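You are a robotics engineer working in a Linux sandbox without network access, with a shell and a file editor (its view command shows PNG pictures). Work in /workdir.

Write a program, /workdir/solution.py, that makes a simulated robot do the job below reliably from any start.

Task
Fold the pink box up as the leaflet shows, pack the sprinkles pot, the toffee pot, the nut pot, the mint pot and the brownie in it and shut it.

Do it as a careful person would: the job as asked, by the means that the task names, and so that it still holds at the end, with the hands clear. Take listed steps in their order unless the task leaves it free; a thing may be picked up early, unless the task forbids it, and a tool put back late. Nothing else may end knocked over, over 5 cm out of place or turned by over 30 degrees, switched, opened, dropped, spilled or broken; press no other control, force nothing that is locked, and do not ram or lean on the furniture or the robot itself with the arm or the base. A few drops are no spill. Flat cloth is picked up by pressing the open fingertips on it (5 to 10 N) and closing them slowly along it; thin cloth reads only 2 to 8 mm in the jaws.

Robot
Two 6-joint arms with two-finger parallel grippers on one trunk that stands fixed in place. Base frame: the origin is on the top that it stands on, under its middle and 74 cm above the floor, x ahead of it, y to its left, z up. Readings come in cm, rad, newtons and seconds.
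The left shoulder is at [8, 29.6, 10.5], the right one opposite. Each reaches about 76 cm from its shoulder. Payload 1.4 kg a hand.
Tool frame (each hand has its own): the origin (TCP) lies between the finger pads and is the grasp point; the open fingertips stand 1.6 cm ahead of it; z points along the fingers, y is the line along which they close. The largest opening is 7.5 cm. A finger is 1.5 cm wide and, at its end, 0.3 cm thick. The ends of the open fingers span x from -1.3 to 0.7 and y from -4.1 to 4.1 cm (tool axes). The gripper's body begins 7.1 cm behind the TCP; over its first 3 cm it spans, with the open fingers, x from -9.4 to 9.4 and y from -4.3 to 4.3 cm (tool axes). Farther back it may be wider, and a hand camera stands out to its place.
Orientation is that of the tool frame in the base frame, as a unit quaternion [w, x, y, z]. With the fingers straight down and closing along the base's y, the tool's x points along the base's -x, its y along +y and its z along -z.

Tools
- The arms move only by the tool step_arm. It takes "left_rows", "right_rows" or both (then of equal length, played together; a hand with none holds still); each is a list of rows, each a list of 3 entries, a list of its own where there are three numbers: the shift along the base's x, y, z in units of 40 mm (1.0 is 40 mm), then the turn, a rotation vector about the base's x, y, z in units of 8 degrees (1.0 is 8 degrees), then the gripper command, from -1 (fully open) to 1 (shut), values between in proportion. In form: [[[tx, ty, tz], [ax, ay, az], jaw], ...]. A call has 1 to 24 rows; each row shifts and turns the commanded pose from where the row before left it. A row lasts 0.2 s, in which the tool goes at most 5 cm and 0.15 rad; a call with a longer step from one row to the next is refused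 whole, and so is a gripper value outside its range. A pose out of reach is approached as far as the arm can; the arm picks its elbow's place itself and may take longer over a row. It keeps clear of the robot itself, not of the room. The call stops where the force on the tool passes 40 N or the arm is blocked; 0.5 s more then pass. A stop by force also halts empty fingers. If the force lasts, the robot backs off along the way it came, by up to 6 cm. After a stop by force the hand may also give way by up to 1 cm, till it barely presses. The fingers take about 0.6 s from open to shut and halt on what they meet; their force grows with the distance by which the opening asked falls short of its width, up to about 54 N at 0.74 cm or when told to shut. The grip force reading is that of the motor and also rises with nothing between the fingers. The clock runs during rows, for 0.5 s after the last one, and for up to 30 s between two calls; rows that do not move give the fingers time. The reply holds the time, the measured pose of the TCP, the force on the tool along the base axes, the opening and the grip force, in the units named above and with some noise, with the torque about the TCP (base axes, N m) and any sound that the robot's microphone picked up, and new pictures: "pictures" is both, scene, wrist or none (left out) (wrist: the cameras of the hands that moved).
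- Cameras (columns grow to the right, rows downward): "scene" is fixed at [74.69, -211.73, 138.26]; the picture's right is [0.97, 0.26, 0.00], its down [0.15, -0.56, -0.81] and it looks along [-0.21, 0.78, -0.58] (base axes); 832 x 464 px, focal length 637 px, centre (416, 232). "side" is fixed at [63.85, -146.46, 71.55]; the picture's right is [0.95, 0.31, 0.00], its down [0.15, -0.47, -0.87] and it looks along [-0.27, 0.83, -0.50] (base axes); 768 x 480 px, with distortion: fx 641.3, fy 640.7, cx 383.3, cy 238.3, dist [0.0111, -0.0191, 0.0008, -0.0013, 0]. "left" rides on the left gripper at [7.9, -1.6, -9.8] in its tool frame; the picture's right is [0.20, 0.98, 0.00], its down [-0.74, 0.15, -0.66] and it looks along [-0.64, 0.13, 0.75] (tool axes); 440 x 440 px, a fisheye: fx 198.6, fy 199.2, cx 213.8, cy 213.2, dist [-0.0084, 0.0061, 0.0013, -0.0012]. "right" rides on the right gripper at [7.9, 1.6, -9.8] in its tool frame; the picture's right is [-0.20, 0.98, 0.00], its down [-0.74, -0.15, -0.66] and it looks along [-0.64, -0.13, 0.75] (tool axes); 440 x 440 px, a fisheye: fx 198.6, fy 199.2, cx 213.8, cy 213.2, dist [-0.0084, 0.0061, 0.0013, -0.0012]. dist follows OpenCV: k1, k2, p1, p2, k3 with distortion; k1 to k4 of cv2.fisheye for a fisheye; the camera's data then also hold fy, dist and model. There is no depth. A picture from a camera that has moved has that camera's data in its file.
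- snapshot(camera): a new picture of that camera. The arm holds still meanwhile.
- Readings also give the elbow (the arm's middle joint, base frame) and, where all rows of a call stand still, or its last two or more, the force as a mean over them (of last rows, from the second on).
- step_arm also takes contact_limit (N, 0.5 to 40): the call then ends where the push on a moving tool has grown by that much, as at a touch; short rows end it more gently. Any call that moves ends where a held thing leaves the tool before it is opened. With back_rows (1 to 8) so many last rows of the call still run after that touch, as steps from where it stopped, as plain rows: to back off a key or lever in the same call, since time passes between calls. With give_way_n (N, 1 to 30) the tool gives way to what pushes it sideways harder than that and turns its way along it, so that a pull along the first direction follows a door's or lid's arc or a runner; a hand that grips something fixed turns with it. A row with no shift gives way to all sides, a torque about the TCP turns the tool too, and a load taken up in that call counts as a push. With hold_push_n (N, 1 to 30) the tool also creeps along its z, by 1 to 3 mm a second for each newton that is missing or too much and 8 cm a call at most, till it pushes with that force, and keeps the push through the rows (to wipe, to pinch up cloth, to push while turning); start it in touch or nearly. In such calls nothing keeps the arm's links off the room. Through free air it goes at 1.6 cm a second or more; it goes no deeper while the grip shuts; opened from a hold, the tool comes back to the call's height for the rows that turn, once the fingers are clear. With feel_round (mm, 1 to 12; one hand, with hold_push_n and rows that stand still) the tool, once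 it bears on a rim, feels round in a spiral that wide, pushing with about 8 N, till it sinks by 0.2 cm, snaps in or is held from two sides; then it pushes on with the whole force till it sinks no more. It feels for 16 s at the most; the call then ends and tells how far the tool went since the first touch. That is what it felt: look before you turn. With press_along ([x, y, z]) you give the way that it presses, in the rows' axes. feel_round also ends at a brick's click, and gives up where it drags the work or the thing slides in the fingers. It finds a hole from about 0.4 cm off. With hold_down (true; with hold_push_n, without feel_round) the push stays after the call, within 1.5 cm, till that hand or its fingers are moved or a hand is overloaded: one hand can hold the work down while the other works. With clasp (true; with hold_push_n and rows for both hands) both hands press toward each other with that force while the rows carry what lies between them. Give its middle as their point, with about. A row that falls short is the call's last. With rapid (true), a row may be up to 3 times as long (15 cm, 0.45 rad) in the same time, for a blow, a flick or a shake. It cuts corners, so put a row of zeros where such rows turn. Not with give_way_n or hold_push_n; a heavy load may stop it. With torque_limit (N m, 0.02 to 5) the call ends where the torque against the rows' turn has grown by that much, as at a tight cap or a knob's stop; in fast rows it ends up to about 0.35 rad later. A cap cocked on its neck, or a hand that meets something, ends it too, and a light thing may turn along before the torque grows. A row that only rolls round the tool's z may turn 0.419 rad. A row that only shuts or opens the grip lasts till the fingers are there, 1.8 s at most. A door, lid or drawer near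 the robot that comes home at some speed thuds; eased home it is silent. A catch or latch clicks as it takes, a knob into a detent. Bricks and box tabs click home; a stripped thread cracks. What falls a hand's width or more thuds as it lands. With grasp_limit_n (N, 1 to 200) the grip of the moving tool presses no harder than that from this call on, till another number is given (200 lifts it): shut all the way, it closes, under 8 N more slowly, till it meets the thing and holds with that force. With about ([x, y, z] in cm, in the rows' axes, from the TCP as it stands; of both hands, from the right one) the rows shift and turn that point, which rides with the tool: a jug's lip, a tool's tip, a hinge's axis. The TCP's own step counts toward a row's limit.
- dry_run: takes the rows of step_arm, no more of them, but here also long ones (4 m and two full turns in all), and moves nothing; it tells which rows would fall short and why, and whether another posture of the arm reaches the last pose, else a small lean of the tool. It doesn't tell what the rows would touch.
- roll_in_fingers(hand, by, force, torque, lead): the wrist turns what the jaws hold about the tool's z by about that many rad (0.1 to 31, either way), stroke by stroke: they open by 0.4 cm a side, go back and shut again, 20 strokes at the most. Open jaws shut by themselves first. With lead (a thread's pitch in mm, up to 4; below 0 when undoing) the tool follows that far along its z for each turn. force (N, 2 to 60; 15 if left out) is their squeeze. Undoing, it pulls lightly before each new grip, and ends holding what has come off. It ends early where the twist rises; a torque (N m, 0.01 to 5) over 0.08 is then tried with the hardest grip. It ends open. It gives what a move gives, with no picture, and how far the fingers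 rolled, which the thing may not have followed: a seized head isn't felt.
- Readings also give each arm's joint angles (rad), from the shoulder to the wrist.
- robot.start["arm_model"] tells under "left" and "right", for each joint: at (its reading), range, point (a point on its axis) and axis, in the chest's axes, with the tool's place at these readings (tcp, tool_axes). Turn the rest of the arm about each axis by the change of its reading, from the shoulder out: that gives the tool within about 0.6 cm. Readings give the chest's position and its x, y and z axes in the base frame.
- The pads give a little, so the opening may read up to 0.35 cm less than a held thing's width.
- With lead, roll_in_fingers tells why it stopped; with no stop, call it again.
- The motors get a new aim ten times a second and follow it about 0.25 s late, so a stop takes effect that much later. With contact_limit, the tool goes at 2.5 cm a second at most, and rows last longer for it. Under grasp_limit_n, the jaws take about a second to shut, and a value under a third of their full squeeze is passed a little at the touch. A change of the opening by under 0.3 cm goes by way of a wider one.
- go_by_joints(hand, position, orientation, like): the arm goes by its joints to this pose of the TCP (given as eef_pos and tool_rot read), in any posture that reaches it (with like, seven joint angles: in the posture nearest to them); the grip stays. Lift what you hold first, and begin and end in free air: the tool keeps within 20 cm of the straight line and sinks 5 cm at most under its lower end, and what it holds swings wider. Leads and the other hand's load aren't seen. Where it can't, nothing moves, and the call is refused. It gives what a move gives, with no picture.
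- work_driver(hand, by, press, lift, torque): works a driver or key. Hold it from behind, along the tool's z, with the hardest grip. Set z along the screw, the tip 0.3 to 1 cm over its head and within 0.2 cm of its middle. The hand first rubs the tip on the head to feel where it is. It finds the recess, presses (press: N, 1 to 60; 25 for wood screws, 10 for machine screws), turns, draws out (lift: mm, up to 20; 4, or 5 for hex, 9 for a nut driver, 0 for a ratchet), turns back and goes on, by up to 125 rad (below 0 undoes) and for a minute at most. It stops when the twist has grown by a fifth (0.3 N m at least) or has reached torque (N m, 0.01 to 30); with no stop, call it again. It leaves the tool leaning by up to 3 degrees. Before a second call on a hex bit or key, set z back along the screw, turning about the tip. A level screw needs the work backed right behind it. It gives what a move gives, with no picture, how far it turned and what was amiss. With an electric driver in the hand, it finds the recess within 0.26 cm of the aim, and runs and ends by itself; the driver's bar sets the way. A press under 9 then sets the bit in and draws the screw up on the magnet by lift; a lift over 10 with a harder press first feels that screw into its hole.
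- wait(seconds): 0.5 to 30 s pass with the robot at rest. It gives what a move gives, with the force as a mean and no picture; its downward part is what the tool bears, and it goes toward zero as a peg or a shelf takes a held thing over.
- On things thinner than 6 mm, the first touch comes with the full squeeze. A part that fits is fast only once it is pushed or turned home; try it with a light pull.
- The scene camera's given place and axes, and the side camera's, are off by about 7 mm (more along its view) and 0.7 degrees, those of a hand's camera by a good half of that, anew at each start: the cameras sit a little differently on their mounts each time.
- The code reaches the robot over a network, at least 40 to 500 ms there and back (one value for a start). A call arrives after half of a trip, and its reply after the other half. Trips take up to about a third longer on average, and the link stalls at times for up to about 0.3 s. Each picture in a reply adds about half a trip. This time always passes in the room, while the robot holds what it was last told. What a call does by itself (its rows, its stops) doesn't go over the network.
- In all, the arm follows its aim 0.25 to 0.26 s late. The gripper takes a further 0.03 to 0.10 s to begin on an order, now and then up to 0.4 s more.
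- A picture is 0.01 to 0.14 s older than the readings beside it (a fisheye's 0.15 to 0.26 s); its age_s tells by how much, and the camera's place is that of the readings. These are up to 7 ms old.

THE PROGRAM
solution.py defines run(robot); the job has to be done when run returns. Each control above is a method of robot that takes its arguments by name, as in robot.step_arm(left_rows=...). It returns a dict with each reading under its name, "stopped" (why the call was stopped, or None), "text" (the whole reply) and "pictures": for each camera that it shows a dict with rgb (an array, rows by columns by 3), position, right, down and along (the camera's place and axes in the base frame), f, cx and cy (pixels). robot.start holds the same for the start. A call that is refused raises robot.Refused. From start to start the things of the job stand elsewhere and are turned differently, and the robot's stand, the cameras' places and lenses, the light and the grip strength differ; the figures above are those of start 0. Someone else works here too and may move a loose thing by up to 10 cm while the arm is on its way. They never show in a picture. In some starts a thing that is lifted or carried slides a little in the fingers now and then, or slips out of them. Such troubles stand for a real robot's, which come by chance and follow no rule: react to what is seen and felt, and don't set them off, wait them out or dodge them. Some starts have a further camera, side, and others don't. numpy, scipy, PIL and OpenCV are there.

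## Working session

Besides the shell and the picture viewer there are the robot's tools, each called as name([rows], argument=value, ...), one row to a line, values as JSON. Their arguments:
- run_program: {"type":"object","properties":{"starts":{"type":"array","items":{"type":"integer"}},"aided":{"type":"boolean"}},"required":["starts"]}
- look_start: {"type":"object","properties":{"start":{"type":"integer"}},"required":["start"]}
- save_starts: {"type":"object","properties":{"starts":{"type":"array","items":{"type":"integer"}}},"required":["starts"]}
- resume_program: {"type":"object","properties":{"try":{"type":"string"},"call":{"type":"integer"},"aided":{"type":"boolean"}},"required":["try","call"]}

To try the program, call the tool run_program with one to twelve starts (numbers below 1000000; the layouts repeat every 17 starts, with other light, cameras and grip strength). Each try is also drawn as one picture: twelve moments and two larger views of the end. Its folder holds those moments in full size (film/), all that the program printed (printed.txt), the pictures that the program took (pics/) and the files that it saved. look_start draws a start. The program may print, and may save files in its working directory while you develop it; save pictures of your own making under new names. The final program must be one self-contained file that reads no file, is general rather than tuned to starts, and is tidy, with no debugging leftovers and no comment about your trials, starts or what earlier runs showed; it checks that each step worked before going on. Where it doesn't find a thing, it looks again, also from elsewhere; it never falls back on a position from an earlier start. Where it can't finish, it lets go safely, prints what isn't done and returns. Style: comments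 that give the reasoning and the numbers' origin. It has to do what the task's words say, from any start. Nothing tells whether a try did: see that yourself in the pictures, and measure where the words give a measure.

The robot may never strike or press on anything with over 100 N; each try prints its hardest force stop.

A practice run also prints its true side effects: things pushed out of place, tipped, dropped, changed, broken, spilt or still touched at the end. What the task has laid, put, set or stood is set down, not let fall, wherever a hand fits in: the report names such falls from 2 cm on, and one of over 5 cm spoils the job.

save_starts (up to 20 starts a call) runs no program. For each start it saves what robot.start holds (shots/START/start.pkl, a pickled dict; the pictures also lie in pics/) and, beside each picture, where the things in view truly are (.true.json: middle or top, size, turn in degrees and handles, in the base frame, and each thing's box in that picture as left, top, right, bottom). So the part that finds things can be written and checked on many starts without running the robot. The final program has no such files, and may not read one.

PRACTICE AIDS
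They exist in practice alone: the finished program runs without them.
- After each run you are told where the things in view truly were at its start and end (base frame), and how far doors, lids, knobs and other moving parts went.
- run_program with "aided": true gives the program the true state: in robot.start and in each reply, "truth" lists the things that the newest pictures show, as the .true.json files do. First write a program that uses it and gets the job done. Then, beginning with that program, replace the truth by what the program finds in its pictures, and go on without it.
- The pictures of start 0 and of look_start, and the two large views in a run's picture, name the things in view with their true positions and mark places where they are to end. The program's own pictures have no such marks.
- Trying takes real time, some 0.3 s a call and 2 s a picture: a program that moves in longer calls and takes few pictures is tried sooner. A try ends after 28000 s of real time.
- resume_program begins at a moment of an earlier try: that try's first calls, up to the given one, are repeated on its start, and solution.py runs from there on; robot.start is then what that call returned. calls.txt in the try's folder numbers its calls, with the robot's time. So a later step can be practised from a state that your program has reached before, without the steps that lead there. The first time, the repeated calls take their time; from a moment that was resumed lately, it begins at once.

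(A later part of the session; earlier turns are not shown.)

```bash
cd /workdir && cat src/20_hand.py
```

```text
# ---------------------------------------------------------------- one hand
TIP = 1.6
MIRROR = np.diag([1.0, -1.0, 1.0])
# State of the calibration: 6 joint offsets, 3 sags, camera mount (3 turns, 3 shifts), box x, y, yaw, its creases.
JOINTS, SAG, TURN, SHIFT, BOX, FOLDS = slice(0, 6), slice(6, 9), slice(9, 12), slice(12, 15), slice(15, 18), slice(18, None)
STATE = 18 + len(CREASES)


# The hand's outermost points in tool axes: open fingertips, body, camera.
HULL = np.array([(x, y, z) for y in (-4.3, 4.3) for x, z in ((0, 1.7), (-9.4, -7.1), (2, -7.1))] + [(10, y, -9) for y in (-1, 4)])


def lowest(p, R):
    return p[2] + (HULL @ R[2]).min()


def hover(p, R, over):
    """This pose raised till the hand is so high over the table; tilted outward where the wrist's stop calls for it."""
    for tilt in range(0, 50, 4):
        Q = rot(np.cross(outward(p), Z), tilt) @ R
        q = p + Z * max(0, over - lowest(p, Q))
        if margin(q, Q) > 0.05: return q, Q
    return p + Z * max(0, over - lowest(p, R)), R


def mirrored(name):
    return name[:-1] + {'L': 'R', 'R': 'L'}.get(name[-1], name[-1])


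class Hand:
    """Moves one arm in true coordinates, and learns from the box how these differ from the readings."""
    def __init__(s, robot, name):
        s.robot, s.name = robot, name
        s.M = MIRROR if name == 'left' else np.eye(3)
        s.x = np.zeros(STATE); s.x[SAG] = np.radians([0.14, 0.27, 0.55])
        s.P = np.diag(np.r_[np.radians([1.0, 2, 2, 2.5, 2.5, 3]), np.radians([0.06, 0.12, 0.3]), np.radians([0.5] * 3), [0.4] * 3, 2, 2, 0.1, [0.002] * len(CREASES)] ** 2)
        s.read(robot.start); s.sync(); s.gap = s.opening; s.limit = None

    def read(s, reply):
        s.reply = reply; w, *v = reply[s.name + '_tool_rot']
        s.read_p = s.M @ np.array(reply[s.name + '_eef_pos'], float)
        s.read_R = s.M @ Rotation.from_quat([*v, w]).as_matrix() @ s.M
        s.force = s.M @ np.array(reply[s.name + '_wrist_force'], float)
        s.opening = reply[s.name + '_opening']

    def picture(s, pic):
        if s.name == 'right': return pic
        pic = dict(pic, rgb=np.ascontiguousarray(pic['rgb'][:, ::-1]), cx=pic['rgb'].shape[1] - 1 - pic['cx'])
        for key, sign in (('position', 1), ('right', -1), ('down', 1), ('along', 1)): pic[key] = sign * MIRROR @ pic[key]
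        if pic.get('model') == 'radial': pic['dist'] = np.array(pic['dist']) * [1, 1, 1, -1, 1]
        return pic

    @staticmethod
    def levers(p, R):
        _, axes, at = joints(p, R)
        masses = ((1.2, (at[1] + at[2]) / 2, 1), (1.0, (at[2] + at[3]) / 2, 2), (0.6, at[4], 3), (0.9, p - 12 * R[:, 2], 3))
        out = np.cross(axes[1], Z)
        return axes, at, np.array([sum(0.0981 * m * ((c - at[j]) @ out) for m, c, last in masses if j <= last) for j in (1, 2, 3)])

    def bent(s, p, R, sign):
        """Reading -> truth (sign 1), truth -> reading (sign -1)."""
        axes, at, torque = s.levers(p, R); d = s.x[JOINTS].copy(); d[1:4] += s.x[SAG] * torque
        for j in range(5, -1, -1):
            H = exp(sign * d[j] * axes[j]); p, R = at[j] + H @ (p - at[j]), H @ R
        return p, R

    def pose(s): return s.bent(s.read_p, s.read_R, 1)

    def sync(s):
        s.cmd = s.read_p, s.read_R; s.bias = np.zeros(6)

    def aim(s): return s.bent(*s.cmd, 1)

    def move(s, way, speed=3.0, turn=7.0, rest=0, picture=False, trimmed=False, may_stop=False, **options):
        """Through the poses (place, axes, gap; None: as before) at cm and degrees a row. Returns why it stopped."""
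        p0, R0 = s.aim(); g0 = s.gap; steps = []
        if way and not trimmed: s.bias = np.zeros(6)
        for p, R, g in way:
            p, R, g = (p0 if p is None else p + s.bias[:3]), (R0 if R is None else exp(s.bias[3:]) @ R), (g0 if g is None else g)
            r = log(R @ R0.T); n = max(1, math.ceil(max(np.linalg.norm(p - p0) / speed, math.degrees(np.linalg.norm(r)) / turn) - 1e-6))
            steps += [(*s.bent(p0 + (p - p0) * t, exp(r * t) @ R0, -1), g0 + (g - g0) * t) for t in np.arange(1, n + 1) / n]
            p0, R0, g0 = p, R, g
        steps += [steps[-1] if steps else (*s.cmd, s.gap)] * rest
        CHECK(s, steps)
        while steps:
            part, steps, rows = steps[:24], steps[24:], []
            for p, R, g in part:
                turned = log(s.M @ R @ s.cmd[1].T @ s.M)
                # The jaws make a change of under 0.3 cm by way of a wider opening, which would let go.
                if abs(g - s.gap) < 0.33 and 0 < g < 7.4: g = s.gap
                rows.append([(s.M @ (p - s.cmd[0]) / 4).tolist(), (np.degrees(turned) / 8).tolist(), float(np.clip(1 - g / 3.75, -1, 1))])
                s.cmd, s.gap = (p, R), g
            s.read(s.robot.step_arm(**{s.name + '_rows': rows}, pictures='wrist' if picture and not steps else 'none', **options))
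            why = s.reply['stopped'] or ('out of reach' if 'out of reach' in s.reply['text'] else None)
            if why:
                s.sync(); break
        if way or why: SHOW(s)
        if why and not may_stop: raise Stopped(why)
        return why

    def go(s, p=None, R=None, gap=None, **options): return s.move([(p, R, gap)], **options)

    def note_lag(s):
        q, Q = s.pose(); a, A = s.aim(); s.bias = np.r_[a - q, log(A @ Q.T)]

    def trim(s, p, R, **options):
        """In free air: take out what the joints' friction left of the way."""
        s.note_lag()
        return s.go(p, R, rest=1, trimmed=True, **options)

    def press(s, way, **options):
        """A move against card that is not gripped: the robot may take its sliding for a lost load, and stop."""
        bias = s.bias
        for pose in way:
            for last in (False, False, True):
                s.bias = bias; why = s.go(*pose, trimmed=True, may_stop=not last, **options)
                if not why: break
                if 'left the tool' not in why: raise Stopped(why)

    def track(s, way, most=26.0, **options):
        """Push something that gives: each step asks for as much more as the soft arm fell short at the last one."""
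        for pose in way:
            s.note_lag(); s.press([pose], **{'speed': 2.0, 'turn': 8.0, **options}); TIPS(s, pose)
            if np.linalg.norm(s.force) > most: raise Stopped('the card does not give')

    def settle(s, p, R, gap=None, within=0.13, **options):
        why = s.go(p, R, gap, **options)
        for _ in range(3):
            if why or np.linalg.norm(s.pose()[0] - p) < within: break
            why = s.trim(p, R)
        return why

    def travel(s, p, R, gap=None, over=9.0, **options):
        """Up, across by the joints (which keeps them off their stops), and down to this pose."""
        a, b = hover(*s.pose(), over), hover(p, R, over)
        qa, qb = joints(*a)[0], joints(*b)[0]
        n = max(1, math.ceil(np.abs(qb - qa).max() / 0.12))
        across = [hover(*forward(qa + (qb - qa) * t), over) for t in np.arange(1, n + 1) / n]
        across = [(q + outward(q) * max(0, 10.5 - foot_room(q, Q)), Q) for q, Q in across]
        return s.move([(*a, None)] + [(*q, gap) for q in across] + [(p, R, gap)], **{'speed': 4.0, 'turn': 8.0, **options})

    def withdraw(s, back, up=0.0, gap=None, **options):
        """Back along the fingers, and up."""
        p, R = s.pose(); p1 = p - back * R[:, 2]
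        return s.move([(*hover(q, R, -9), gap) for q in (p1, p1 + up / 2 * Z, p1 + up * Z)[back == 0:3 if up else 1]], **options)

    def draw_in(s, toward=None):
        """Fold the arm to 25 cm from its shoulder, where it can swing past the leaflet; then swing it to this bearing."""
        for b in [joints(*s.pose())[0][0]] + ([] if toward is None else [math.radians(toward)]):
            s.travel(*forward([b, -0.37, 1.94, 1.07, math.pi / 2, 0]), 7.5, grasp_limit_n=200)

    # ---- the box frame
    def box(s): return np.array([*s.x[BOX][:2], 0.0]), rot(Z, math.degrees(s.x[BOX][2]))

    def at(s, *q):
        c, B = s.box(); return c + B @ np.array(q, float).ravel()

    def dir(s, *v): return s.box()[1] @ np.array(v, float).ravel()

    def on(s, panel, p, R, box=None, **angles):
        """Where a pose given on the flat blank gets to with this panel, for the box's present or given place."""
        Rs, ts = placements({**s.angles, **angles}); k = NAMES.index(panel); c, B = box or s.box()
        return c + B @ (Rs[k] @ np.array(p, float) + ts[k]), B @ Rs[k] @ R

    def put(s, box):
        s.x[BOX] = *box[0][:2], math.radians(bearing(box[1][:, 0]))

    @property
    def angles(s): return dict(zip(CREASES, np.degrees(s.x[FOLDS])))

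    def expect(s, spread=8.0, **angles):
        """These creases have been bent to about these angles."""
        for name, a in angles.items():
            i = 18 + CREASES.index(name); s.x[i] = math.radians(a)
            s.P[i, :] = s.P[:, i] = 0; s.P[i, i] = math.radians(spread) ** 2

    def hear(s, other):
        """Take over what the other hand knows of the box; in the mirrored world left and right change places."""
        s.x[BOX] = other.x[BOX] * [1, -1, -1] + [0, 0, math.pi]
        s.P[BOX, :] = s.P[:, BOX] = 0; s.loosen(1.5, 2.5)
        s.expect(1.5, **{mirrored(n): a for n, a in other.angles.items()})

    def loosen(s, cm, degrees):
        s.P[BOX, BOX] += np.diag([cm, cm, math.radians(degrees)]) ** 2

    # ---- seeing
    def view(s, fresh=True):
        if fresh: s.move([], rest=1, picture=True)
        pic = s.picture(s.reply['pictures'][s.name]); told = Camera(pic)
        v = View(pic); v.opening = s.opening; v.read_pose = s.read_p, s.read_R
        v.mount = s.read_R.T @ (told.p - s.read_p), s.read_R.T @ told.R
        s.place(v)
        v.block(hand_outline(s.opening, v, v.tool_R, v.tool_p))
        return v

    def place(s, v):
        v.tool_p, v.tool_R = s.bent(*v.read_pose, 1)
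        v.p, v.R = v.tool_p + v.tool_R @ (v.mount[0] + s.x[SHIFT]), v.tool_R @ exp(s.x[TURN]) @ v.mount[1]

    def learn_mount(s, views):
        """The fingertips' place in the picture tells how the camera sits on its mount."""
        for side in (-1, 1):
            for _ in range(2):
                found = []
                for v in views:
                    tip = APEX * [1, side, 1] + [0, side * v.opening / 2, 0]
                    def pixel(x): return v.lens((tip - v.mount[0] - x[SHIFT]) @ exp(x[TURN]) @ v.mount[1])
                    a = find_apex(v, pixel(s.x))
                    if a is not None: found.append(a - pixel(s.x))
            if not found: continue
            H = np.stack([(pixel(s.x + 1e-4 * e) - pixel(s.x)) / 1e-4 for e in np.eye(STATE)], 1)
            K = s.P @ H.T @ np.linalg.inv(H @ s.P @ H.T + 0.7 ** 2 * np.eye(2))
            s.x = s.x + K @ np.median(found, 0); s.P = s.P - K @ H @ s.P

    def fit(s, v):
        """Lay the box on this picture, and learn from it. The box stands on the table and the hand is free."""
        s.place(v); c, B = s.box(); axes, at, torque = s.levers(v.tool_p, v.tool_R)
        H = np.zeros((6, STATE)); H[:, JOINTS] = np.vstack([axes.T, np.cross(axes, v.p - at).T])
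        H[:, SAG] = H[:, 1:4] * torque; H[:3, TURN] = H[3:, SHIFT] = v.tool_R
        H[3:5, 15:17] = -np.eye(2); H[:, 17] = -np.r_[Z, np.cross(Z, v.p - c)]
        H = np.vstack([B.T @ H[:3], B.T @ H[3:], np.eye(STATE)[FOLDS]])
        # What the model leaves out acts mostly as play in the wrist.
        play = H[:, 3:6] * math.radians(0.2)
        C = H @ s.P @ H.T + play @ play.T + np.diag([math.radians(0.1) ** 2] * 3 + [0.06 ** 2] * 3 + [math.radians(0.2) ** 2] * len(CREASES))
        f = fit_card(v, B.T @ v.R, B.T @ (v.p - c), C, s.angles, (30, 22, 14, 8, 5, 3, 2.5))
        if f is None: return None
        K = s.P @ H.T @ np.linalg.inv(C)
        s.x = s.x + K @ f['x']; s.P = s.P - K @ (C - f['cov']) @ K.T; s.P = (s.P + s.P.T) / 2
        return f

    def study(s, views, moved=(1.0, 2.0), **unsure):
        """Fit the views after something has moved. unsure: crease -> angles that it may have, the likeliest first."""
        s.loosen(*moved); x, P = s.x.copy(), s.P.copy()
        def attempt(guess):
            s.x, s.P = x.copy(), P.copy(); s.expect(**guess)
            fits = [s.fit(v) for v in views]
            return sum(f['score'] for f in fits if f), guess, s.x, s.P, fits
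        top = attempt({name: guesses[0] for name, guesses in unsure.items()})
        for name, guesses in unsure.items():
            for a in guesses[1:]:
                other = attempt({**top[1], name: a})
                if other[0] > top[0] + 4: top = other
        _, _, s.x, s.P, fits = top
        FIT(s, views, fits, unsure)
        return fits
```

```bash
cd /workdir && cat src/30_fold.py
```

```text
# ---------------------------------------------------------------- looking at the box
def place(s, n, yaw):
    """A place for the box: s along the table's edge, n away from it, from the robot's middle."""
    return np.array([s + n, n - s, 0]) / math.sqrt(2), rot(Z, yaw)


def between(a, b, n=6):
    turn = wrap(bearing(b[1][:, 0]) - bearing(a[1][:, 0]))
    return [(a[0] + (b[0] - a[0]) * t, rot(Z, turn * t) @ a[1]) for t in np.arange(1, n + 1) / n]


def upright(p, tilt=0.0, roll=0.0):
    """Fingers down and tilted outward, camera toward the shoulder."""
    return rot(np.cross(outward(p), Z), tilt) @ frame(-Z, -outward(p)) @ rot(Z, roll)


def glance(h, x, y, z, roll=0.0, over=8.0):
    """A picture with the fingers over this point of the box."""
    p = h.at(x, y, z); h.travel(*hover(p, upright(p, 0 if roll else 12, roll), 0), 7.5, over=over, grasp_limit_n=200)
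    return h.view()


def look(h, y, z=11.0, moved=(1.0, 2.0), **unsure):
    """Look at the box from its left and from its right: one view alone leaves a wall's angle open."""
    p, R = h.pose(); first = math.copysign(70, joints(p, R)[0][5])
    return h.study([glance(h, 0, y, z, roll) for roll in (first, -first)], moved, **unsure)


def best(plans):
    """Of several lists of poses, the index of the one that keeps farthest from the joints' stops."""
    return int(np.argmax([min(0.3, min(margin(*q[:2]) for q in plan)) - 0.002 * i for i, plan in enumerate(plans)]))


# ---------------------------------------------------------------- side walls
REACH = 1.7
WALLS = place(48, -8, 66)


def pinch_ear(h, side):
    """One finger holds the side wall down, the other takes the ear's end and tilts it up."""
    name = 'earF' + 'LR'[side > 0]; angle = h.angles[name]; top = 44 - angle
    o, u = h.at(side * 10.8, -8.8, 0), h.dir(-Y); axis = np.cross(u, Z)
    def pose(cam, pitch, at, z, lean, gap, press=0.0):
        R = rot(axis, lean) @ rot(-u * np.sign(cam @ axis), pitch) @ frame(-Z, cam)
        tip = o + at * u + Z * (z + 0.45 * abs(R[2, 0]) + max(0, 0.3 * math.sin(math.radians(lean))))
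        return loaded(tip + gap / 2 * rot(axis, lean) @ u - REACH * R[:, 2], R, -press * Z, tip)
    ways = [(h.dir(c * X), pitch) for pitch in (0, 8, -8, 16, -16) for c in (-side, side)]
    way = ways[best([[pose(*w, -1, 4, -3, 7.4), pose(*w, -1, 0, top, 6)] for w in ways])]
    p, R = pose(*way, -1, 1.3 + 5 * math.sin(math.radians(angle)), -3, 7.45)
    h.travel(p + 1.5 * Z, R, 7.45, over=7); h.settle(p, R)
    h.go(*pose(*way, -1, 0, -3, 7.45), speed=0.5, trimmed=True)
    h.go(*pose(*way, -1.2, 0, -3, 1 + 5.92 * math.cos(math.radians(angle))), 0, rest=2, grasp_limit_n=11, trimmed=True)
    gap = min(h.opening, 7)
    h.move([(*pose(*way, -1 + 0.6 * t, 0.35, top * t, gap - 0.8 * t, 12), 0) for t in (0.2, 0.4, 0.6, 0.8, 1)], turn=8, trimmed=True)
    p, R = h.pose(); h.go(p - 0.5 * R[:, 2] + 0.3 * Z, R, 7.5, grasp_limit_n=200)
    h.go(p - 3 * R[:, 2] + 3 * Z)
    h.study([glance(h, side * 6, -9, 9, over=6)], **{name: (20, 5, 35)})
    return h.angles[name]


def lift_side(h, side, to=None):
    """Clamp the raised ear across its two edges: it is a lever for the side wall, and a handle for the blank."""
    wall, ear = 'side' + 'LR'[side > 0], 'earF' + 'LR'[side > 0]; to = to or h.box()
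    p = (side * 11.33, -8.8 - 3.5 * math.cos(math.radians(h.angles[ear])), 2.2)
    grips = [rot(-X, pitch) @ frame(-Z, Y) for pitch in (8, 14, 2, 20)]
    R = grips[best([[h.on(wall, p, R), h.on(wall, p, R, to, **{wall: 62})] for R in grips])]
    q, Q = h.on(wall, p, R)
    h.travel(q + 3 * Z, Q, 6.5, over=7); h.settle(q + 0.4 * Z, Q, within=0.2)
    h.go(q, Q, trimmed=True); h.go(None, None, 0, rest=2, grasp_limit_n=40, trimmed=True)
    if np.linalg.norm(to[0] - h.box()[0]) > 0.1:
        h.move([(*h.on(wall, p, R, b), 0) for b in between(h.box(), to)], speed=1.5, turn=4, trimmed=True); h.put(to)
    h.move([(*h.on(wall, p, R, **{wall: a}), 0) for a in (10, 20, 30, 40, 50, 62, 50, 40, 30)], turn=6, trimmed=True)
    h.go(None, None, 6.5, grasp_limit_n=200, trimmed=True)
    q, Q = h.pose(); h.go(q - 5 * Q[:, 2])
    look(h, -4, 9, **{wall: (26, 10), ear: (h.angles[ear],)})


WIDTH = {'side': 5.15, 'wing': 4.35, 'flap': 4.2}


def astride(name, along, pitch, cam, wall, hand, gap, depth=2.1):
    """A pose on the flat parent panel: the jaws lie astride this panel's free edge, turned about its crease by `hand`,
    and the outer pad's tip touches the panel, which is turned by `wall`, so deep below that edge."""
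    at, axis = axis_of(name); out = np.cross(Z, axis)
    R = rot(axis, hand) @ frame(rot(Z, pitch) @ -out, cam * axis)
    tip = at + along * axis + rot(axis, wall) @ ((WIDTH[name[:4]] - depth) * out - CARD / 2 * Z)
    return tip + rot(axis, hand) @ Z * gap / 2 - REACH * R[:, 2], R


# The hand's lean and gap while the outer finger goes over the crease to the one that presses on the card.
FLATTEN = ((10, 6.8), (20, 6.1), (30, 5.4), (32, 4.7), (32, 4.0), (32, 3.2), (29, 2.4), (21, 1.9), (10, 1.5))


def flatten(h, name, spots):
    """Fold an upright panel flat on its parent: one finger holds that down, just beyond the panel's sweep."""
    at, axis = axis_of(name); out = np.cross(Z, axis); width = WIDTH[name[:4]]; c, B = h.box()
    anchor = min(width + 0.4, 7.0 - width * math.cos(math.radians(h.angles[name])))
    def pose(along, pitch, cam, lean, gap, z=0.0, press=0.0):
        R = rot(axis, lean) @ rot(out, pitch) @ frame(-Z, cam * axis)
        tip = at + along * axis - anchor * out + Z * (CARD / 2 + z + 0.45 * abs(R[2, 0]) + 0.3 * math.sin(math.radians(lean)))
        p = tip + gap / 2 * rot(axis, lean) @ out - REACH * R[:, 2]
        return (*loaded(c + B @ p, B @ R, -press * B @ (Z + 0.1 * out), c + B @ tip), gap)
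    grips = [(np.array([*spot, 0]) @ axis, pitch, cam) for spot in spots for pitch in (0, 10, -10, 20, -20) for cam in (1, -1)]
    grip = grips[best([[pose(*g, 0, 7.5, 6)] + [pose(*g, *w) for w in FLATTEN] for g in grips])]
    h.travel(*pose(*grip, 0, 7.5, 5.5), over=7, grasp_limit_n=25); h.settle(*pose(*grip, 0, 7.5, 0.8), within=0.2, speed=2)
    h.go(*pose(*grip, 0, 7.5, 0, 16), rest=1, trimmed=True)
    for w in FLATTEN:
        h.go(*pose(*grip, *w, 0, 20), turn=8, trimmed=True); PEEK(h)
    h.move([pose(*grip, *w, 0, 16) for w in FLATTEN[-2::-1]] + [pose(*grip, 0, 7.5, 0, 8), pose(*grip, 0, 7.5, 6)], turn=8, trimmed=True)


def fold_side(h, side):
    """Clamp the half-raised side wall and fold it flat on the base, since it springs back by about 75 degrees."""
    wall, ear = 'side' + 'LR'[side > 0], 'earF' + 'LR'[side > 0]
    up = [(a, a, CARD) for a in np.linspace(45, 153, 11)]
    def pose(grip, *where, **more): return h.on('base', *astride(wall, *grip, *where, **more))
    grips = [(side * 3.2, side * pitch, -side) for pitch in (15, 22, 30, 38)]
    grip = grips[best([[pose(g, *w) for w in up] for g in grips])]
    # The lower finger goes in just under the wall's edge.
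    q, Q = pose(grip, 45, 45, CARD); normal = h.dir(-side, 0, 1) / math.sqrt(2); gap = 4.0
    edge = h.on(wall, (side * 13.8, 0, 0), Q)[0]
    start = q + normal * ((edge - q) @ normal - 0.5 + gap / 2) + 0.4 * Q[:, 2]
    h.travel(start - 4 * Q[:, 2], Q, gap, over=7); h.settle(start - 3 * Q[:, 2], Q, within=0.2)
    h.go(start, Q, speed=1.5, trimmed=True)
    h.move([(start + (q - start) / 2, Q, 2.0), (q, Q, 0)], speed=0.5, rest=2, grasp_limit_n=40, trimmed=True)
    h.move([(*pose(grip, *w), 0) for w in up + up[-2:3:-1]], turn=6, trimmed=True)
    h.go(None, None, 3, grasp_limit_n=200, trimmed=True)
    q, Q = h.pose(); h.go(q - 5 * Q[:, 2])
    look(h, -2, **{wall: (80, 50, 25), ear: (-2, 15), 'earB' + ear[-1]: (-2,)})


def tipped(box, hinge, degrees):
    """The box's pose when it is turned about the crease at this y, which stays on the table."""
    c, B = box; at = c + B @ [0, hinge, 0]; H = rot(B[:, 0], degrees)
    return at + H @ (c - at), H @ B


def carry(h, *stations, spots=(0, -5, 5), depth=2.6):
    """Hold the box by a side wall and take it through these poses, each a list of small steps."""
    plans = []
    for side in (-1, 1):
        wall = 'side' + 'LR'[side > 0]
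        for y in spots:
            for pitch in (10, 25, 18, -5, -20):
                for cam in (Y, -Y):
                    p, R = (side * (13.8 + REACH - depth), y, CARD / 2), frame(rot(Z, side * pitch) @ (-side * X), cam)
                    plans.append([h.on(wall, p, R, b) for b in [h.box()] + sum(stations, [])])
    (q, Q), *way = plans[best(plans)]
    h.travel(q - (depth + 1) * Q[:, 2], Q, 3.5); h.go(q, Q, speed=1.5)
    h.go(None, None, 0, rest=2, grasp_limit_n=200)
    for steps in stations:
        h.move([(*w, 0) for w in way[:len(steps)]], speed=1.5, turn=4, rest=1); way = way[len(steps):]
    h.put(stations[-1][-1])
    h.go(None, None, 3)
    q, Q = h.pose(); h.go(q - (depth + 2.4) * Q[:, 2])


# ---------------------------------------------------------------- the second hand
def hold_down(g, h, x, y, force=14, tilt=30, roll=0):
    """The other hand presses on this point of the card, so that the box stays where it is."""
    h.draw_in(-50); g.hear(h); g.draw_in(bearing(g.at(-x, y, 0) - SHOULDER))
    views = [g.view()]
    for back, z in ((8, 12), (0, 5)):
        p = g.at(-x, y, z); p -= back * outward(p)
        g.travel(*hover(p, upright(p, 20), 0), over=5); views.append(g.view())
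    g.learn_mount(views); g.study(views, (0, 0))
    tip = g.at(-x, y, CARD)
    R = upright(tip, tilt, roll); p = tip - min(FINGERS[:4] @ R.T, key=lambda q: q[2])
    g.move([(p + 6.5 * Z, R, 0), (p + 2.5 * Z, R, 0)], speed=2); g.note_lag()
    g.go(p, R, speed=0.7, trimmed=True); g.go(*loaded(p, R, -force * Z, tip), speed=0.7, turn=2, rest=2, trimmed=True)


def let_go(g):
    p, R = g.pose(); g.go(p + 0.5 * Z, R, speed=1.0, turn=3); g.go(p + 7 * Z, R); g.draw_in()


# ---------------------------------------------------------------- ears
EARS = place(54, -1, 45)
# The edges of the shut fingers in tool axes, from the tip 5 cm up, as the hand's camera shows them.
FINGERS = np.array([(x, side * (0.3 + 0.2 * d), 1.6 - d) for d in np.arange(0, 5.1, 0.25)
                    for x in (-0.7 - 0.65 * d, 0.7 + 0.08 * d) for side in (-1, 1)])


def touch(point, push, R, depth):
    """The TCP's place when the shut fingers, reaching so far below this point of an upright card's
    top edge, touch it from behind; and the slope of the side that touches."""
    rim = (FINGERS - TIP * Z) @ R.T
    near = (rim[rim[:, 2] < depth] @ push).max()
    return point - depth * Z - near * push - TIP * R[:, 2], (near - (rim[:4] @ push).max()) / depth


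def fold_ear(h, side, end, peak):
    """Push the ear round with the shut fingers, far past square."""
    ear = 'ear' + 'FB'[end > 0] + 'LR'[side > 0]; start = h.angles[ear]
    def path(tilt, roll, swing):
        way, slopes = [], []
        for a in (start - 16, *np.linspace(start, peak, 12)):
            point, A = h.on(ear, (side * 13.5, end * 13.1, 0), np.eye(3), **{ear: a})
            R = upright(point, tilt, roll + side * end * swing * (a - peak / 2))
            p, slope = touch(point, unit(A[:, 2] * [1, 1, 0]), R, 2.4)
            way.append((p, R)); slopes.append(slope)
        return min(0.2, min(margin(*q) for q in [(way[0][0] + 3.5 * Z, way[0][1])] + way)) - 0.2 * np.mean(slopes[4:]) - 0.0005 * abs(tilt), way
    _, way = max((path(tilt, roll, swing) for tilt in (-10, 0, 10, 20, 30) for roll in (-80, -40, 0, 40, 80) for swing in (-0.4, 0, 0.4)), key=lambda w: w[0])
    p, R = way[0]
    h.travel(p + 3.5 * Z, R, 0, grasp_limit_n=200)
    h.move([(*q, 0) for q in way], speed=1.5, rest=1); PEEK(h)
    h.move([(*q, 0) for q in way[-2:5:-1]] + [(*hover(*way[6], 7), 0)], speed=2)
    look(h, end * 2 - 4, **{ear: (0.55 * peak, 30, 0), 'side' + ear[-1]: (h.angles['side' + ear[-1]],)})


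# ---------------------------------------------------------------- the front wall
FRONT = place(33, 0, 43)


def across(h, y, z, gap, lean, push=(0.0, 0.0)):
    """Jaws along the box, with the tip of the leading pad at this place and pushing so hard (y, z)."""
    R = h.box()[1] @ rot(X, lean) @ rot(-Y, 22) @ frame(-Z, -X); tip = h.at(0.3, y, z + 0.17)
    ahead = h.dir(rot(X, lean) @ Y)
    return (*loaded(tip - gap / 2 * ahead - REACH * R[:, 2], R, h.dir(0, *push), tip), gap)


def on_front(panel, y, z, front, top=0.0, inner=0.0):
    """Where this point of the flat blank's middle line gets to, and the normal of the panel's outside."""
    Rs, ts = placements(dict(front=front, top=top, inner=inner)); k = NAMES.index(panel)
    return Rs[k] @ [0, y, z] + ts[k], -Rs[k][:, 2]


def prop(h, point, lean, depth, more=0.0):
    """Open jaws, the trailing pad under this point of the front wall, with its tip so far beyond it."""
    ahead, down = rot(X, lean) @ Y, rot(X, lean) @ -Z
    tip = point + min(depth, (point[2] - 0.55) / -down[2]) * down + 7.4 * ahead + more * Y
    return across(h, tip[1], tip[2], 7.4, lean)


def raise_front(h):
    """Take the free edge up along its arc, so that the wall stays half raised and the jaws can get astride it."""
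    def pose(a, more): return prop(h, on_front('inner', -19.8, 0, a)[0], np.interp(a, (15, 80), (27, 4)), 1.8, more)
    way = [pose(a, 0.6) for a in np.linspace(h.angles['front'], 82, 8)]
    p, R, _ = pose(h.angles['front'], -1.5)
    h.travel(p + 0.3 * Z, R, 7.4, over=9); h.move(way + way[-2:2:-1] + [pose(36, -1.5)], speed=1.5)
    h.withdraw(2, 3)
    h.study([glance(h, -2, -13, 13, 60, over=11)], front=(34, 15), top=(0, 25))


def curl_inner(h):
    """Crease the wall's top: one finger takes the front wall down to the table while the other holds the free edge up,
    and then the jaws close over the crease."""
    start = min(28, h.angles['front'])
    def pose(front, bend, lean, slack=0.0):
        anchor, _ = on_front('front', -11.3, CARD, front); edge, _ = on_front('inner', -19.8, 0, front, 0.7 * bend, 0.3 * bend)
        gap = (edge - anchor) @ rot(X, lean) @ -Y
        anchor = anchor + slack * rot(X, lean) @ [0, 0.4, 1]
        return across(h, anchor[1], anchor[2], min(7.5, gap + 1.5 * slack), lean)
    p, R, gap = pose(start, 0, 12, 0.8)
    h.travel(p - 6 * R[:, 2], R, gap, over=11); h.settle(p, R, within=0.25, speed=2)
    h.track([pose(start * (1 - t), 64 * t, 12 - 14 * t) for t in (0, 0.2, 0.4, 0.6, 0.75, 0.9)], grasp_limit_n=30); PEEK(h)
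    fold = [across(h, -11.3, CARD + 0.3 * math.sin(math.radians(lean)), gap, -lean, (0.5, -14))
            for lean, gap in ((3, 5.6), (9, 4.9), (15, 4.2), (20, 3.5), (24, 2.9), (25, 2.4))]
    for w in fold: h.go(*w, turn=8); TIPS(h, w); PEEK(h)
    h.move(fold[-2::-1] + [pose(5, 65, 0, 1.5), pose(15, 60, 0, 2.5)], turn=8, may_stop=True)
    h.withdraw(0, 6, grasp_limit_n=200)
    h.study([glance(h, -2, -13, 11, 60)], front=(15, 30, 0), top=(62, 40, 15), inner=(3,))


def square_side(h, side, y=-6.0):
    """Push a side wall upright and let it come back slowly: the crease's friction then keeps it as steep as it can rest."""
    wall = 'side' + 'LR'[side > 0]
    def path(tilt, roll):
        way, slopes = [], []
        for a in np.linspace(52, 104, 7):
            point, _ = h.on(wall, (side * 13.8, y, 0), np.eye(3), **{wall: a}); R = upright(point, tilt, roll)
            p, slope = touch(point, h.dir(-side * X), R, 1.4)
            way.append((p, R, 0)); slopes.append(slope)
        return min(0.2, min(margin(*q[:2]) for q in [(way[0][0] + 3.5 * Z, way[0][1])] + way)) - 0.2 * np.mean(slopes) - 0.0005 * abs(tilt), way
    _, way = max((path(tilt, roll) for tilt in (-30, -20, -10, 0, 10, 20) for roll in range(-100, 101, 20)), key=lambda w: w[0])
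    p, R, _ = way[0]
    h.travel(p + 3.5 * Z, R, 0, grasp_limit_n=200)
    h.move(way, speed=1.5, rest=1); PEEK(h)
    h.move(way[-2:1:-1], speed=0.2); PEEK(h)
    h.withdraw(0, 5)


class SideHold:
    """The other hand holds its near side wall and presses it on the table; its readings tell if the box slides."""
    def __init__(s, g, y=3.5):
        s.g, s.y, s.p = g, y, (-(13.8 + REACH - 2.8), y, CARD / 2)
        grips = [frame(rot(Z, -pitch) @ X, cam) for pitch in (20, 25, 30, 35) for cam in (Y, -Y)]
        s.R = grips[best([[g.on('sideL', s.p, R), g.on('sideL', s.p, R, sideL=90)] for R in grips])]
        q, Q = g.on('sideL', s.p, s.R)
        g.travel(q - 4 * Q[:, 2], Q, 4.0, grasp_limit_n=200); g.go(q, Q, speed=1.5); g.note_lag()
        g.go(q, Q, 0, rest=2, trimmed=True); s.stand(g.angles['sideL'])

    def stand(s, degrees, force=24):
        g = s.g; way = [g.on('sideL', s.p, s.R, sideL=a) for a in np.linspace(g.angles['sideL'], degrees, 4)[1:]]
        g.move([(*loaded(*w, -force * Z, g.at(-8.65, s.y, 0)), 0) for w in way], speed=1.0, turn=4, rest=1, trimmed=True)
        g.expect(2, sideL=degrees)

    def crease(s, h):
        """The point of the wall's crease under the jaws, and the crease's bearing, as the first hand sees them."""
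        s.g.read(h.reply); p, R = s.g.pose(); R = R @ s.R.T
        return MIRROR @ (p + R @ [-8.65 - s.p[0], 0, 0]), bearing(MIRROR @ R[:, 1])

    def tie(s, h): s.tied = h.box(), s.crease(h)

    def follow(s, h):
        ((c, B), (p0, a0)), (p, a) = s.tied, s.crease(h); H = rot(Z, a - a0)
        h.put((p + H @ (c - p0), H @ B)); print('      follow', B.T @ (h.box()[0] - c), round(a - a0, 1))


def roll_front(h, hold):
    """Push the front wall up against the side that the other hand holds, press the inner wall over the ears, and squeeze the two together."""
    gap = 4.1
    def under(front, lean, gap, more=0.0):
        edge, _ = on_front('inner', -19.8, 0, front); ahead, down = rot(X, lean) @ Y, rot(X, lean) @ -Z
        depth = min(1.5, (edge[2] - 0.55 - gap * ahead[2]) / -down[2])
        tip = edge + depth * down - (0.3 + 0.2 * depth) * ahead + more * Y
        return across(h, tip[1], tip[2], gap, lean)
    def on_inner(bend):
        top = min(0.85 * bend, 85)
        return on_front('inner', np.interp(bend, (40, 90, 180), (-18.3, -17.9, -18.2)), 0, 90.5, top, bend - top)[0]
    def over(ahead, down):
        lean = max(3, 18 - ahead / 5)
        return across(h, on_inner(ahead)[1] - 0.3 * np.clip((100 - ahead) / 20, 0, 1), on_inner(down)[2], gap, lean)
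    def bent():
        p, R = h.pose(); c, B = h.box(); tip = B.T @ (p + REACH * R[:, 2] - c) + (gap / 2 + 0.3) * Y
        return math.degrees(math.atan2(tip[1] + 9.15, tip[2] - 5.5))
    def step(pose): h.track([pose], most=34); hold.follow(h)
    hold.tie(h); start = h.angles['front']; p, R, _ = under(start, 24, 0, -1.5)
    h.travel(p + 0.3 * Z, R, 0, over=9)
    for front, lean, opening in ((start, 24, 0), (start / 2 + 23, 23, 0), (46, 22, 0), (58, 20, gap), (72, 20, gap)): step(under(front, lean, opening))
    PEEK(h); hold.stand(92); h.read(hold.g.reply); hold.follow(h); PEEK(h)
    step(under(82, 20, gap)); step(over(0, 0))
    for _ in range(14):
        bend = max(0, bent()); print('      bend', round(bend)); PEEK(h)
        if bend > 104: break
        step(over(bend + 18, bend + np.interp(bend, (30, 80), (4, 14))))
    else: raise Stopped('the inner wall does not go over')
    g = hold.g; p, R = g.pose(); g.go(p, R, speed=1, turn=3); g.go(None, None, 2.5); PEEK(h)
    for bend in (125, 142, 158, 172):
        tip = on_inner(bend); h.track([across(h, tip[1], tip[2], tip[1] + 9.3, 0)], most=34, grasp_limit_n=40); PEEK(h)
    h.note_lag(); h.press([(*across(h, -8.3, 1.6, 1.0, 0)[:2], 0)], speed=0.6, rest=3); PEEK(h)
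    h.go(None, None, 3, grasp_limit_n=200); h.withdraw(0, 6); PEEK(h)
```

```bash
cd /workdir && cat dev/hooks.py dev/common.py dev/mock.py b.sh q.sh r.sh s.sh p.sh; ls -t dev | head -5; cat dev/e10.py dev/e9.py dev/e8.py dev/e7.py
```

```text
# ======== development hooks
import pickle, sys, os, time
np.set_printoptions(precision=2,suppress=True,linewidth=200)
class Counted:
    def __init__(s,robot,n=0): s.robot=robot; s.n=n; s.start=robot.start; s.Refused=robot.Refused; s.truth={}; s.note(robot.start)
    def note(s,r):
        s.fresh=[t['name'] for t in r.get('truth') or []]
        for t in r.get('truth') or []: s.truth[t['name']]=t
    def __getattr__(s,k):
        f=getattr(s.robot,k)
        def g(**kw):
            s.n+=1; r=f(**kw); s.note(r); return r
        return g
def where():
    f=sys._getframe(2)
    while f.f_code.co_name in ('move','go','trim','fit','look','travel','settle','glance','draw_in','track','withdraw','press'): f=f.f_back
    return f'{f.f_code.co_name}:{f.f_lineno}'
def capsules(p,R,M):
    _,_,at=joints(p,R); c=[(at[1],at[2],3.5),(at[2],at[3],3.5),(at[3],at[4],3.5),(at[4],at[4]+4.4*R[:,0],3.5),(p-16.6*R[:,2],p-9*R[:,2],4),(p+R@[-8,0,-8.6],p+R@[3,0,-8.6],2.5),(p+R@[3,0,-10],p+R@[9,1.6,-11],2.5),(p-7*R[:,2],p,2)]
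    return [(M@a,M@b,r) for a,b,r in c]
def clearance(A,B):
    t=np.linspace(0,1,9)[:,None]; best=(99,)
    for i,(a,b,r) in enumerate(A):
        for j,(c,d,s) in enumerate(B):
            v=np.linalg.norm((a+(b-a)*t)[:,None]-(c+(d-c)*t)[None],axis=2).min()-r-s
            if v<best[0]: best=(round(v,1),i,j)
    return best
LAST={}
def CHECK(h,steps):
    o=LAST.get('left' if h.name=='right' else 'right')
    if o and steps:
        c=min(clearance(capsules(p,R,h.M),o) for p,R,g in steps[::2]+steps[-1:])
        if c[0]<5: print('   !! other arm',*c,where())
    if steps: LAST[h.name]=capsules(*steps[-1][:2],h.M)
    m=[margin(p,R) for p,R,g in steps]
    if m and min(m)<0.02: i=int(np.argmin(m)); print('   !! margin',round(min(m),2),'row',i,'of',len(m),where(),joints(*steps[i][:2])[0])
    worst=99
    for p,R,g in steps:
        P=(np.vstack([HULL,[(4+a,b,-16.6) for a in(-4,4) for b in (-4,4)]])@R.T+p)@h.M; S,N=.707*(P[:,0]-P[:,1]),.707*(P[:,0]+P[:,1])
        worst=min(worst,np.max([17.5-S,S-62,P[:,2]-27,.89*(16.5+.085*(S-18)+.5*P[:,2]-N)],0).min())
    if worst<3: print('   !! leaflet',round(worst,1),h.name,where())
    def low(p,R,g):
        H=HULL.copy(); k=H[:,2]>0; H[k,1]*=(g/2+.3)/4.3; return p[2]+(H@R[2]).min()
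    if steps and min(low(*q) for q in steps)<-2: print('   !! low',round(min(low(*q) for q in steps),2),where())
LOG=[]
def SHOW(h):
    LOG.append((h.cmd,h.read_p,h.read_R,h.force,h.M[1,1]*h.M@np.array(h.reply[h.name+'_torque']),h.reply['stopped']))
    if type(h.robot.robot).__name__!='Mock': pickle.dump(LOG,open('moves.pkl','wb'))
    r=h.reply; p,R=h.pose(); a,A=h.aim(); c,B=h.box()
    extra=[l[:150] for l in r['text'].split('\n') if l and not l.startswith(('left_','right_','chest','clock','stop','picture')) and 'allow a turn' not in l]
    print(f"#{h.robot.n}{h.name[0]} {where():15s} t={r['clock']:.0f} box{B.T@(p-c)} err{B.T@(p-a)} r{np.degrees(B.T@log(R@A.T)).round(1)} F{(B.T@h.force).round(0)} o={h.opening}/{h.gap:.2f} g={r[h.name+'_grip_force']} {(r['stopped'] or '')[:110]}",extra or '')
SHORT={'left side':'sideL','right side':'sideR','left front ear':'earFL','right front ear':'earFR','left back ear':'earBL','right back ear':'earBR','front wall':'front','wall top':'top','inner wall':'inner','back wall':'back','lid':'lid','lid flap':'flap','left lid wing':'wingL','right lid wing':'wingR'}
def TRUTH(h):
    if not hasattr(h.robot,'fresh'): return ''
    out=[]
    for n in h.robot.fresh:
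        t=h.robot.truth[n]
        if 'moves' in t and abs(t['now'])>1.4: out.append(f"{SHORT.get(n[9:],n)}={t['now']:.0f}")
        elif n=='pink box': out.append(f"BOX{t['centre']} {t['yaw']:.0f} tilt{t['tilt']}".replace(', ',','))
    return ' '.join(sorted(out))
def draw_fit(view,f,k=2):
    im=cv2.resize(view.rgb[...,::-1],None,fx=k,fy=k,interpolation=cv2.INTER_CUBIC).copy()
    if f:
        e=edge_points(view,f['R'],f['p'],f['angles']); hit=set(f['e']['k'][f['hit']])
        for uv,i in zip(e['uv'],e['k']):
            cv2.circle(im,tuple(np.round((uv+.5)*k*16-8).astype(int)),14,(0,255,0) if i in hit else (0,0,255),-1,cv2.LINE_AA,4)
    return im
def FIT(h,views,fits,free):
    sd=dict(zip(CREASES,np.degrees(np.sqrt(np.diag(h.P)[FOLDS])))); A=h.angles
    print(f"#{h.robot.n}    fit {h.name[0]}",' '.join(f"{f['hit'][f['plain']].sum()}/{f['plain'].sum()}+{f['hit'][~f['plain']].sum()}/{(~f['plain']).sum()}" if f else 'none' for f in fits),f"box{h.x[BOX][:2].round(1)} {math.degrees(h.x[17]):.1f}",' '.join(f"{n}={A[n]:.0f}~{sd[n]:.1f}" for n in free),'| T:',TRUTH(h))
    if type(h.robot.robot).__name__!='Mock': cv2.imwrite(f'fit{h.robot.n:03d}.jpg',np.hstack([draw_fit(v,f,1.4) for v,f in zip(views,fits)]))
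def SAVE(tag,*hands,**more):
    d=[{k:v for k,v in h.__dict__.items() if k not in('robot','reply')} for h in hands]; robot=hands[0].robot
    if type(robot.robot).__name__!='Mock': pickle.dump((robot.n,d,more),open(f'state_{tag}.pkl','wb'))
    print(f'=== saved {tag} at call {robot.n}')
def LOAD(robot,path):
    n,d,more=pickle.loads(bytes.fromhex(STATES[path])); robot=Counted(robot,n)
    if isinstance(d,dict): d=[d]
    hands=[Hand(robot,d[0]['name']),Hand(robot,'left' if d[0]['name']=='right' else 'right')]
    for h,e in zip(hands,d):
        if 'angles' in e:
            h.x[:18]=e.pop('x'); h.P[:18,:18]=e.pop('P'); h.expect(0.1,**e.pop('angles'))
        h.__dict__.update(e); LAST[h.name]=capsules(*h.cmd,h.M)
    return hands
def BEGIN(robot):
    robot=Counted(robot); t=robot.truth['pink box']; h=Hand(robot,'right' if t['centre'][1]<0 else 'left')
    m=h.M[1,1]; h.x[BOX]=t['centre'][0],m*t['centre'][1],math.radians(t['yaw'] if m>0 else 180-t['yaw']); return h
def PEEK(h,cam='side'):
    r=h.robot.snapshot(camera=cam); print(f'#{h.robot.n}    peek',TRUTH(h))
def TIPS(h,w):
    p,R=h.pose(); c,B=h.box()
    def tips(p,R,g): return np.array([B.T@(p+REACH*R[:,2]+k*g/2*R[:,1]-c) for k in(-1,1)])
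    T=tips(p,R,h.opening); print('      tips',*T.round(1),'off',*(T-tips(*w)).round(1))
def down(h,pitch=0,lean=0,roll=0):
    """fingers down, camera toward the lid; pitch: tips away from the lid; lean: tips toward box +x"""
    return rot(h.dir(0,-1,0),lean)@rot(h.dir(-1,0,0),pitch)@frame(-Z,h.dir(Y))@rot(Z,roll)
def calibrate(h):
    views=[]
    for x,y,z,pi,le,ro in [(0,0,12,5,0,0),(0,-12,8,20,0,0),(6,0,6,10,25,0),(0,-8,7,5,0,70),(-8,-2,5,25,-25,0),(0,-8,6,10,0,-60),(0,4,5,-10,0,0),(0,-4,18,30,0,0)]:
        h.go(h.at(x,y,z),down(h,pi,le,ro),rest=0)
        v=h.view(); views.append(v)
        if len(views)==1: h.learn_mount(views)
        h.study([v],(0,0))
    h.learn_mount(views)
def run(robot):
    try: job(robot)
    except (Stopped,GiveUp) as e:
        import traceback; print('ABORT',repr(e)[:200],[f'{f.name}:{f.lineno}' for f in traceback.extract_tb(e.__traceback__)][1:])
import sys,copy; sys.path.insert(0,'dev'); sys.path.insert(0,'.')
import numpy as np, cam
from scipy.spatial.transform import Rotation as Rot
import io,contextlib,solution
class Mock:
    mock=1
    class Refused(Exception): pass
    def __init__(s,n,box=None):
        s.start=cam.start(n); s.start['truth']=list(cam.truth(n).values()); s.r=dict(s.start); s.r['text']=''; s.r['stopped']=None
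        if box:
            for t in s.start['truth']:
                if t['name']=='pink box': t['centre']=[box[0],box[1],0.2]; t['yaw']=box[2]
    def step_arm(s,**kw):
        s.r=dict(s.r)
        for h in ('left','right'):
            for t,a,j in kw.get(h+'_rows') or []:
                assert np.linalg.norm(t)*4<=5 and np.linalg.norm(a)*8<=8.59,(t,a)
                s.r[h+'_eef_pos']=list(np.array(s.r[h+'_eef_pos'])+4*np.array(t))
                q=s.r[h+'_tool_rot']; q=(Rot.from_rotvec(np.radians(a)*8)*Rot.from_quat([q[1],q[2],q[3],q[0]])).as_quat()
                s.r[h+'_tool_rot']=[q[3],q[0],q[1],q[2]]; s.r[h+'_opening']=max(0.25,round((1-j)*3.75,2)); s.r[h+'_grip_force']=10
        return s.r
    def snapshot(s,**kw): return s.r
    def wait(s,**kw): return s.r
def study(s,views,moved=None,**unsure):
    s.expect(**{n:g[0] for n,g in unsure.items()}); return [dict(hit=np.ones(300,bool),plain=np.ones(300,bool),score=300) for v in views]
solution.Hand.study=study; solution.Hand.learn_mount=lambda s,v:None
L0=solution.LOAD
def LOAD(robot,path):
    hands=L0(robot,path); r=robot.r
    for h in hands:
        r[h.name+'_eef_pos']=list(h.M@h.cmd[0]); q=Rot.from_matrix(h.M@h.cmd[1]@h.M).as_quat(); r[h.name+'_tool_rot']=[q[3],*q[:3]]
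    for h in hands: h.read(r)
    return hands
solution.LOAD=LOAD
f=io.StringIO()
try:
    with contextlib.redirect_stdout(f): solution.run(Mock(int(sys.argv[1]),list(map(float,sys.argv[2:])) or None))
finally:
    for l in f.getvalue().split('\n'):
        if '!!' in l or 'ABORT' in l or l.startswith('plan'): print(l)
print('mock done')
cat src/[0-8]*.py dev/hooks.py dev/common.py $1 > solution.py
python3 - $1 <<'P'
import re,sys
open('solution.py','a').write('\nSTATES='+repr({p:open('runs/'+p,'rb').read().hex() for p in re.findall(r"LOAD\(robot,'([^']+)'",open(sys.argv[1]).read())})+'\n')
P
sh p.sh 260 | sed 's/earBL=[0-9]* //; s/earBR=[0-9]* //; s/tilt0 //; s/BOX.[^ ]* [0-9]* //; s/  */ /g; s/\. / /g; s/\.\]/]/g' | cut -c1-${1:-170}
sh q.sh 190 | sed 's/box\[.*F\[/F[/; s/ [a-z_]*:\([0-9]*\) t=[0-9]*/ \1/; s/#[0-9]* peek//' | paste -sd' ' | sed 's/ #\([0-9]*\)/\n#\1/g; s/  */ /g' | cut -c1-${1:-220}
sh r.sh | sed 's/tips .*\] \[\(.*\)\] off .*\] \[/tip \1 [/; s/ follow/ f/; s/!! other arm [0-9. ]* [a-z_]*:[0-9]*//'
d=$(ls -td runs/* | head -1); echo $d; date +%T; cut -c1-${1:-220} $d/printed.txt
e1.py
mock.py
hooks.py
s_front.py
s_tilt.py
def job(robot):
    h,g=LOAD(robot,'038_start3/state_a.pkl')
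    carry(h,between(h.box(),FRONT)); h.study([glance(h,0,-2,11,60)],(1.5,3))
    hold_down(g,h,-1.5,3.5,18)
    h.study([glance(h,-2,-13,11,60)],front=(15,))
    SAVE('a',h,g)
    roll_front(h)
    SAVE('b',h,g)
def job(robot):
    h,g=LOAD(robot,'036_start3/state_a.pkl')
    for k in range(3):
        lift_front(h)
        if h.angles['front']>17: break
    else: return
    SAVE('b',h,g)
    roll_front(h)
    SAVE('c',h,g)
def job(robot):
    h,g=LOAD(robot,'033_start3/state_a.pkl')
    look(h,-2,sideL=(76,),sideR=(76,))
    hold_down(g,h,2,28); PEEK(h)
    SAVE('a',h,g)
    for side,end in ((-1,1),(1,1),(-1,-1),(1,-1)): fold_ear(h,side,end)
    let_go(g)
    SAVE('b',h,g)
def run(robot):
    h=LOAD(robot,'016_start3/state_cal.pkl')
    for side in (-1,1):
        for k in range(4):
            if pinch_ear(h,side)>15: break
        lift_side(h,side,WALLS if side<0 else None)
    SAVE(h,'a')
    for side in (-1,1): fold_side(h,side)
    SAVE(h,'b')
```

```bash
cd /workdir && cat dev/e1.py; ls runs/057_start3 runs/057_start3/film | head -60; ls runs/057_start3/pics | tail -8; nproc; free -g
```

```text
def job(robot):
    h,g=LOAD(robot,'045_start3/state_a.pkl')
    look(h,-8,front=(17,),sideL=(70,),sideR=(70,))
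    for side in (-1,1): fold_ear(h,side,-1,170)
    square_side(h,-1)
    h.draw_in(-50)
    p,R=g.pose(); g.go(p+.5*Z,R,speed=1,turn=3); g.withdraw(3,6,7.5)
    g.hear(h); g.expect(5,sideL=68,sideR=75); g.study([g.view()],(.5,1))
    hold=SideHold(g); PEEK(h)
    SAVE('a',h,g,hold=(hold.y,hold.p,hold.R))
    h.study([glance(h,-2,-13,13,60,over=11)],(.5,1),sideR=(68,),front=(17,))
    roll_front(h,hold)
    SAVE('d',h,g)
runs/057_start3:
calls.txt
film
film.png
fit205.jpg
fit213.jpg
fit221.jpg
fit233.jpg
fit240.jpg
moves.pkl
pics
printed.txt
solution.py
state_a.pkl
state_d.pkl

runs/057_start3/film:
00_419s.png
01_442s.png
02_442s.png
03_466s.png
04_466s.png
05_491s.png
06_491s.png
07_519s.png
08_519s.png
09_547s.png
10_547s.png
11_547s.png
335_side.json
335_side.png
337_side.json
337_side.png
339_side.json
339_side.png
342_side.json
342_side.png
2
               total        used        free      shared  buff/cache   available
Mem:               3           0           3           0           0           3
Swap:              0           0           0
```

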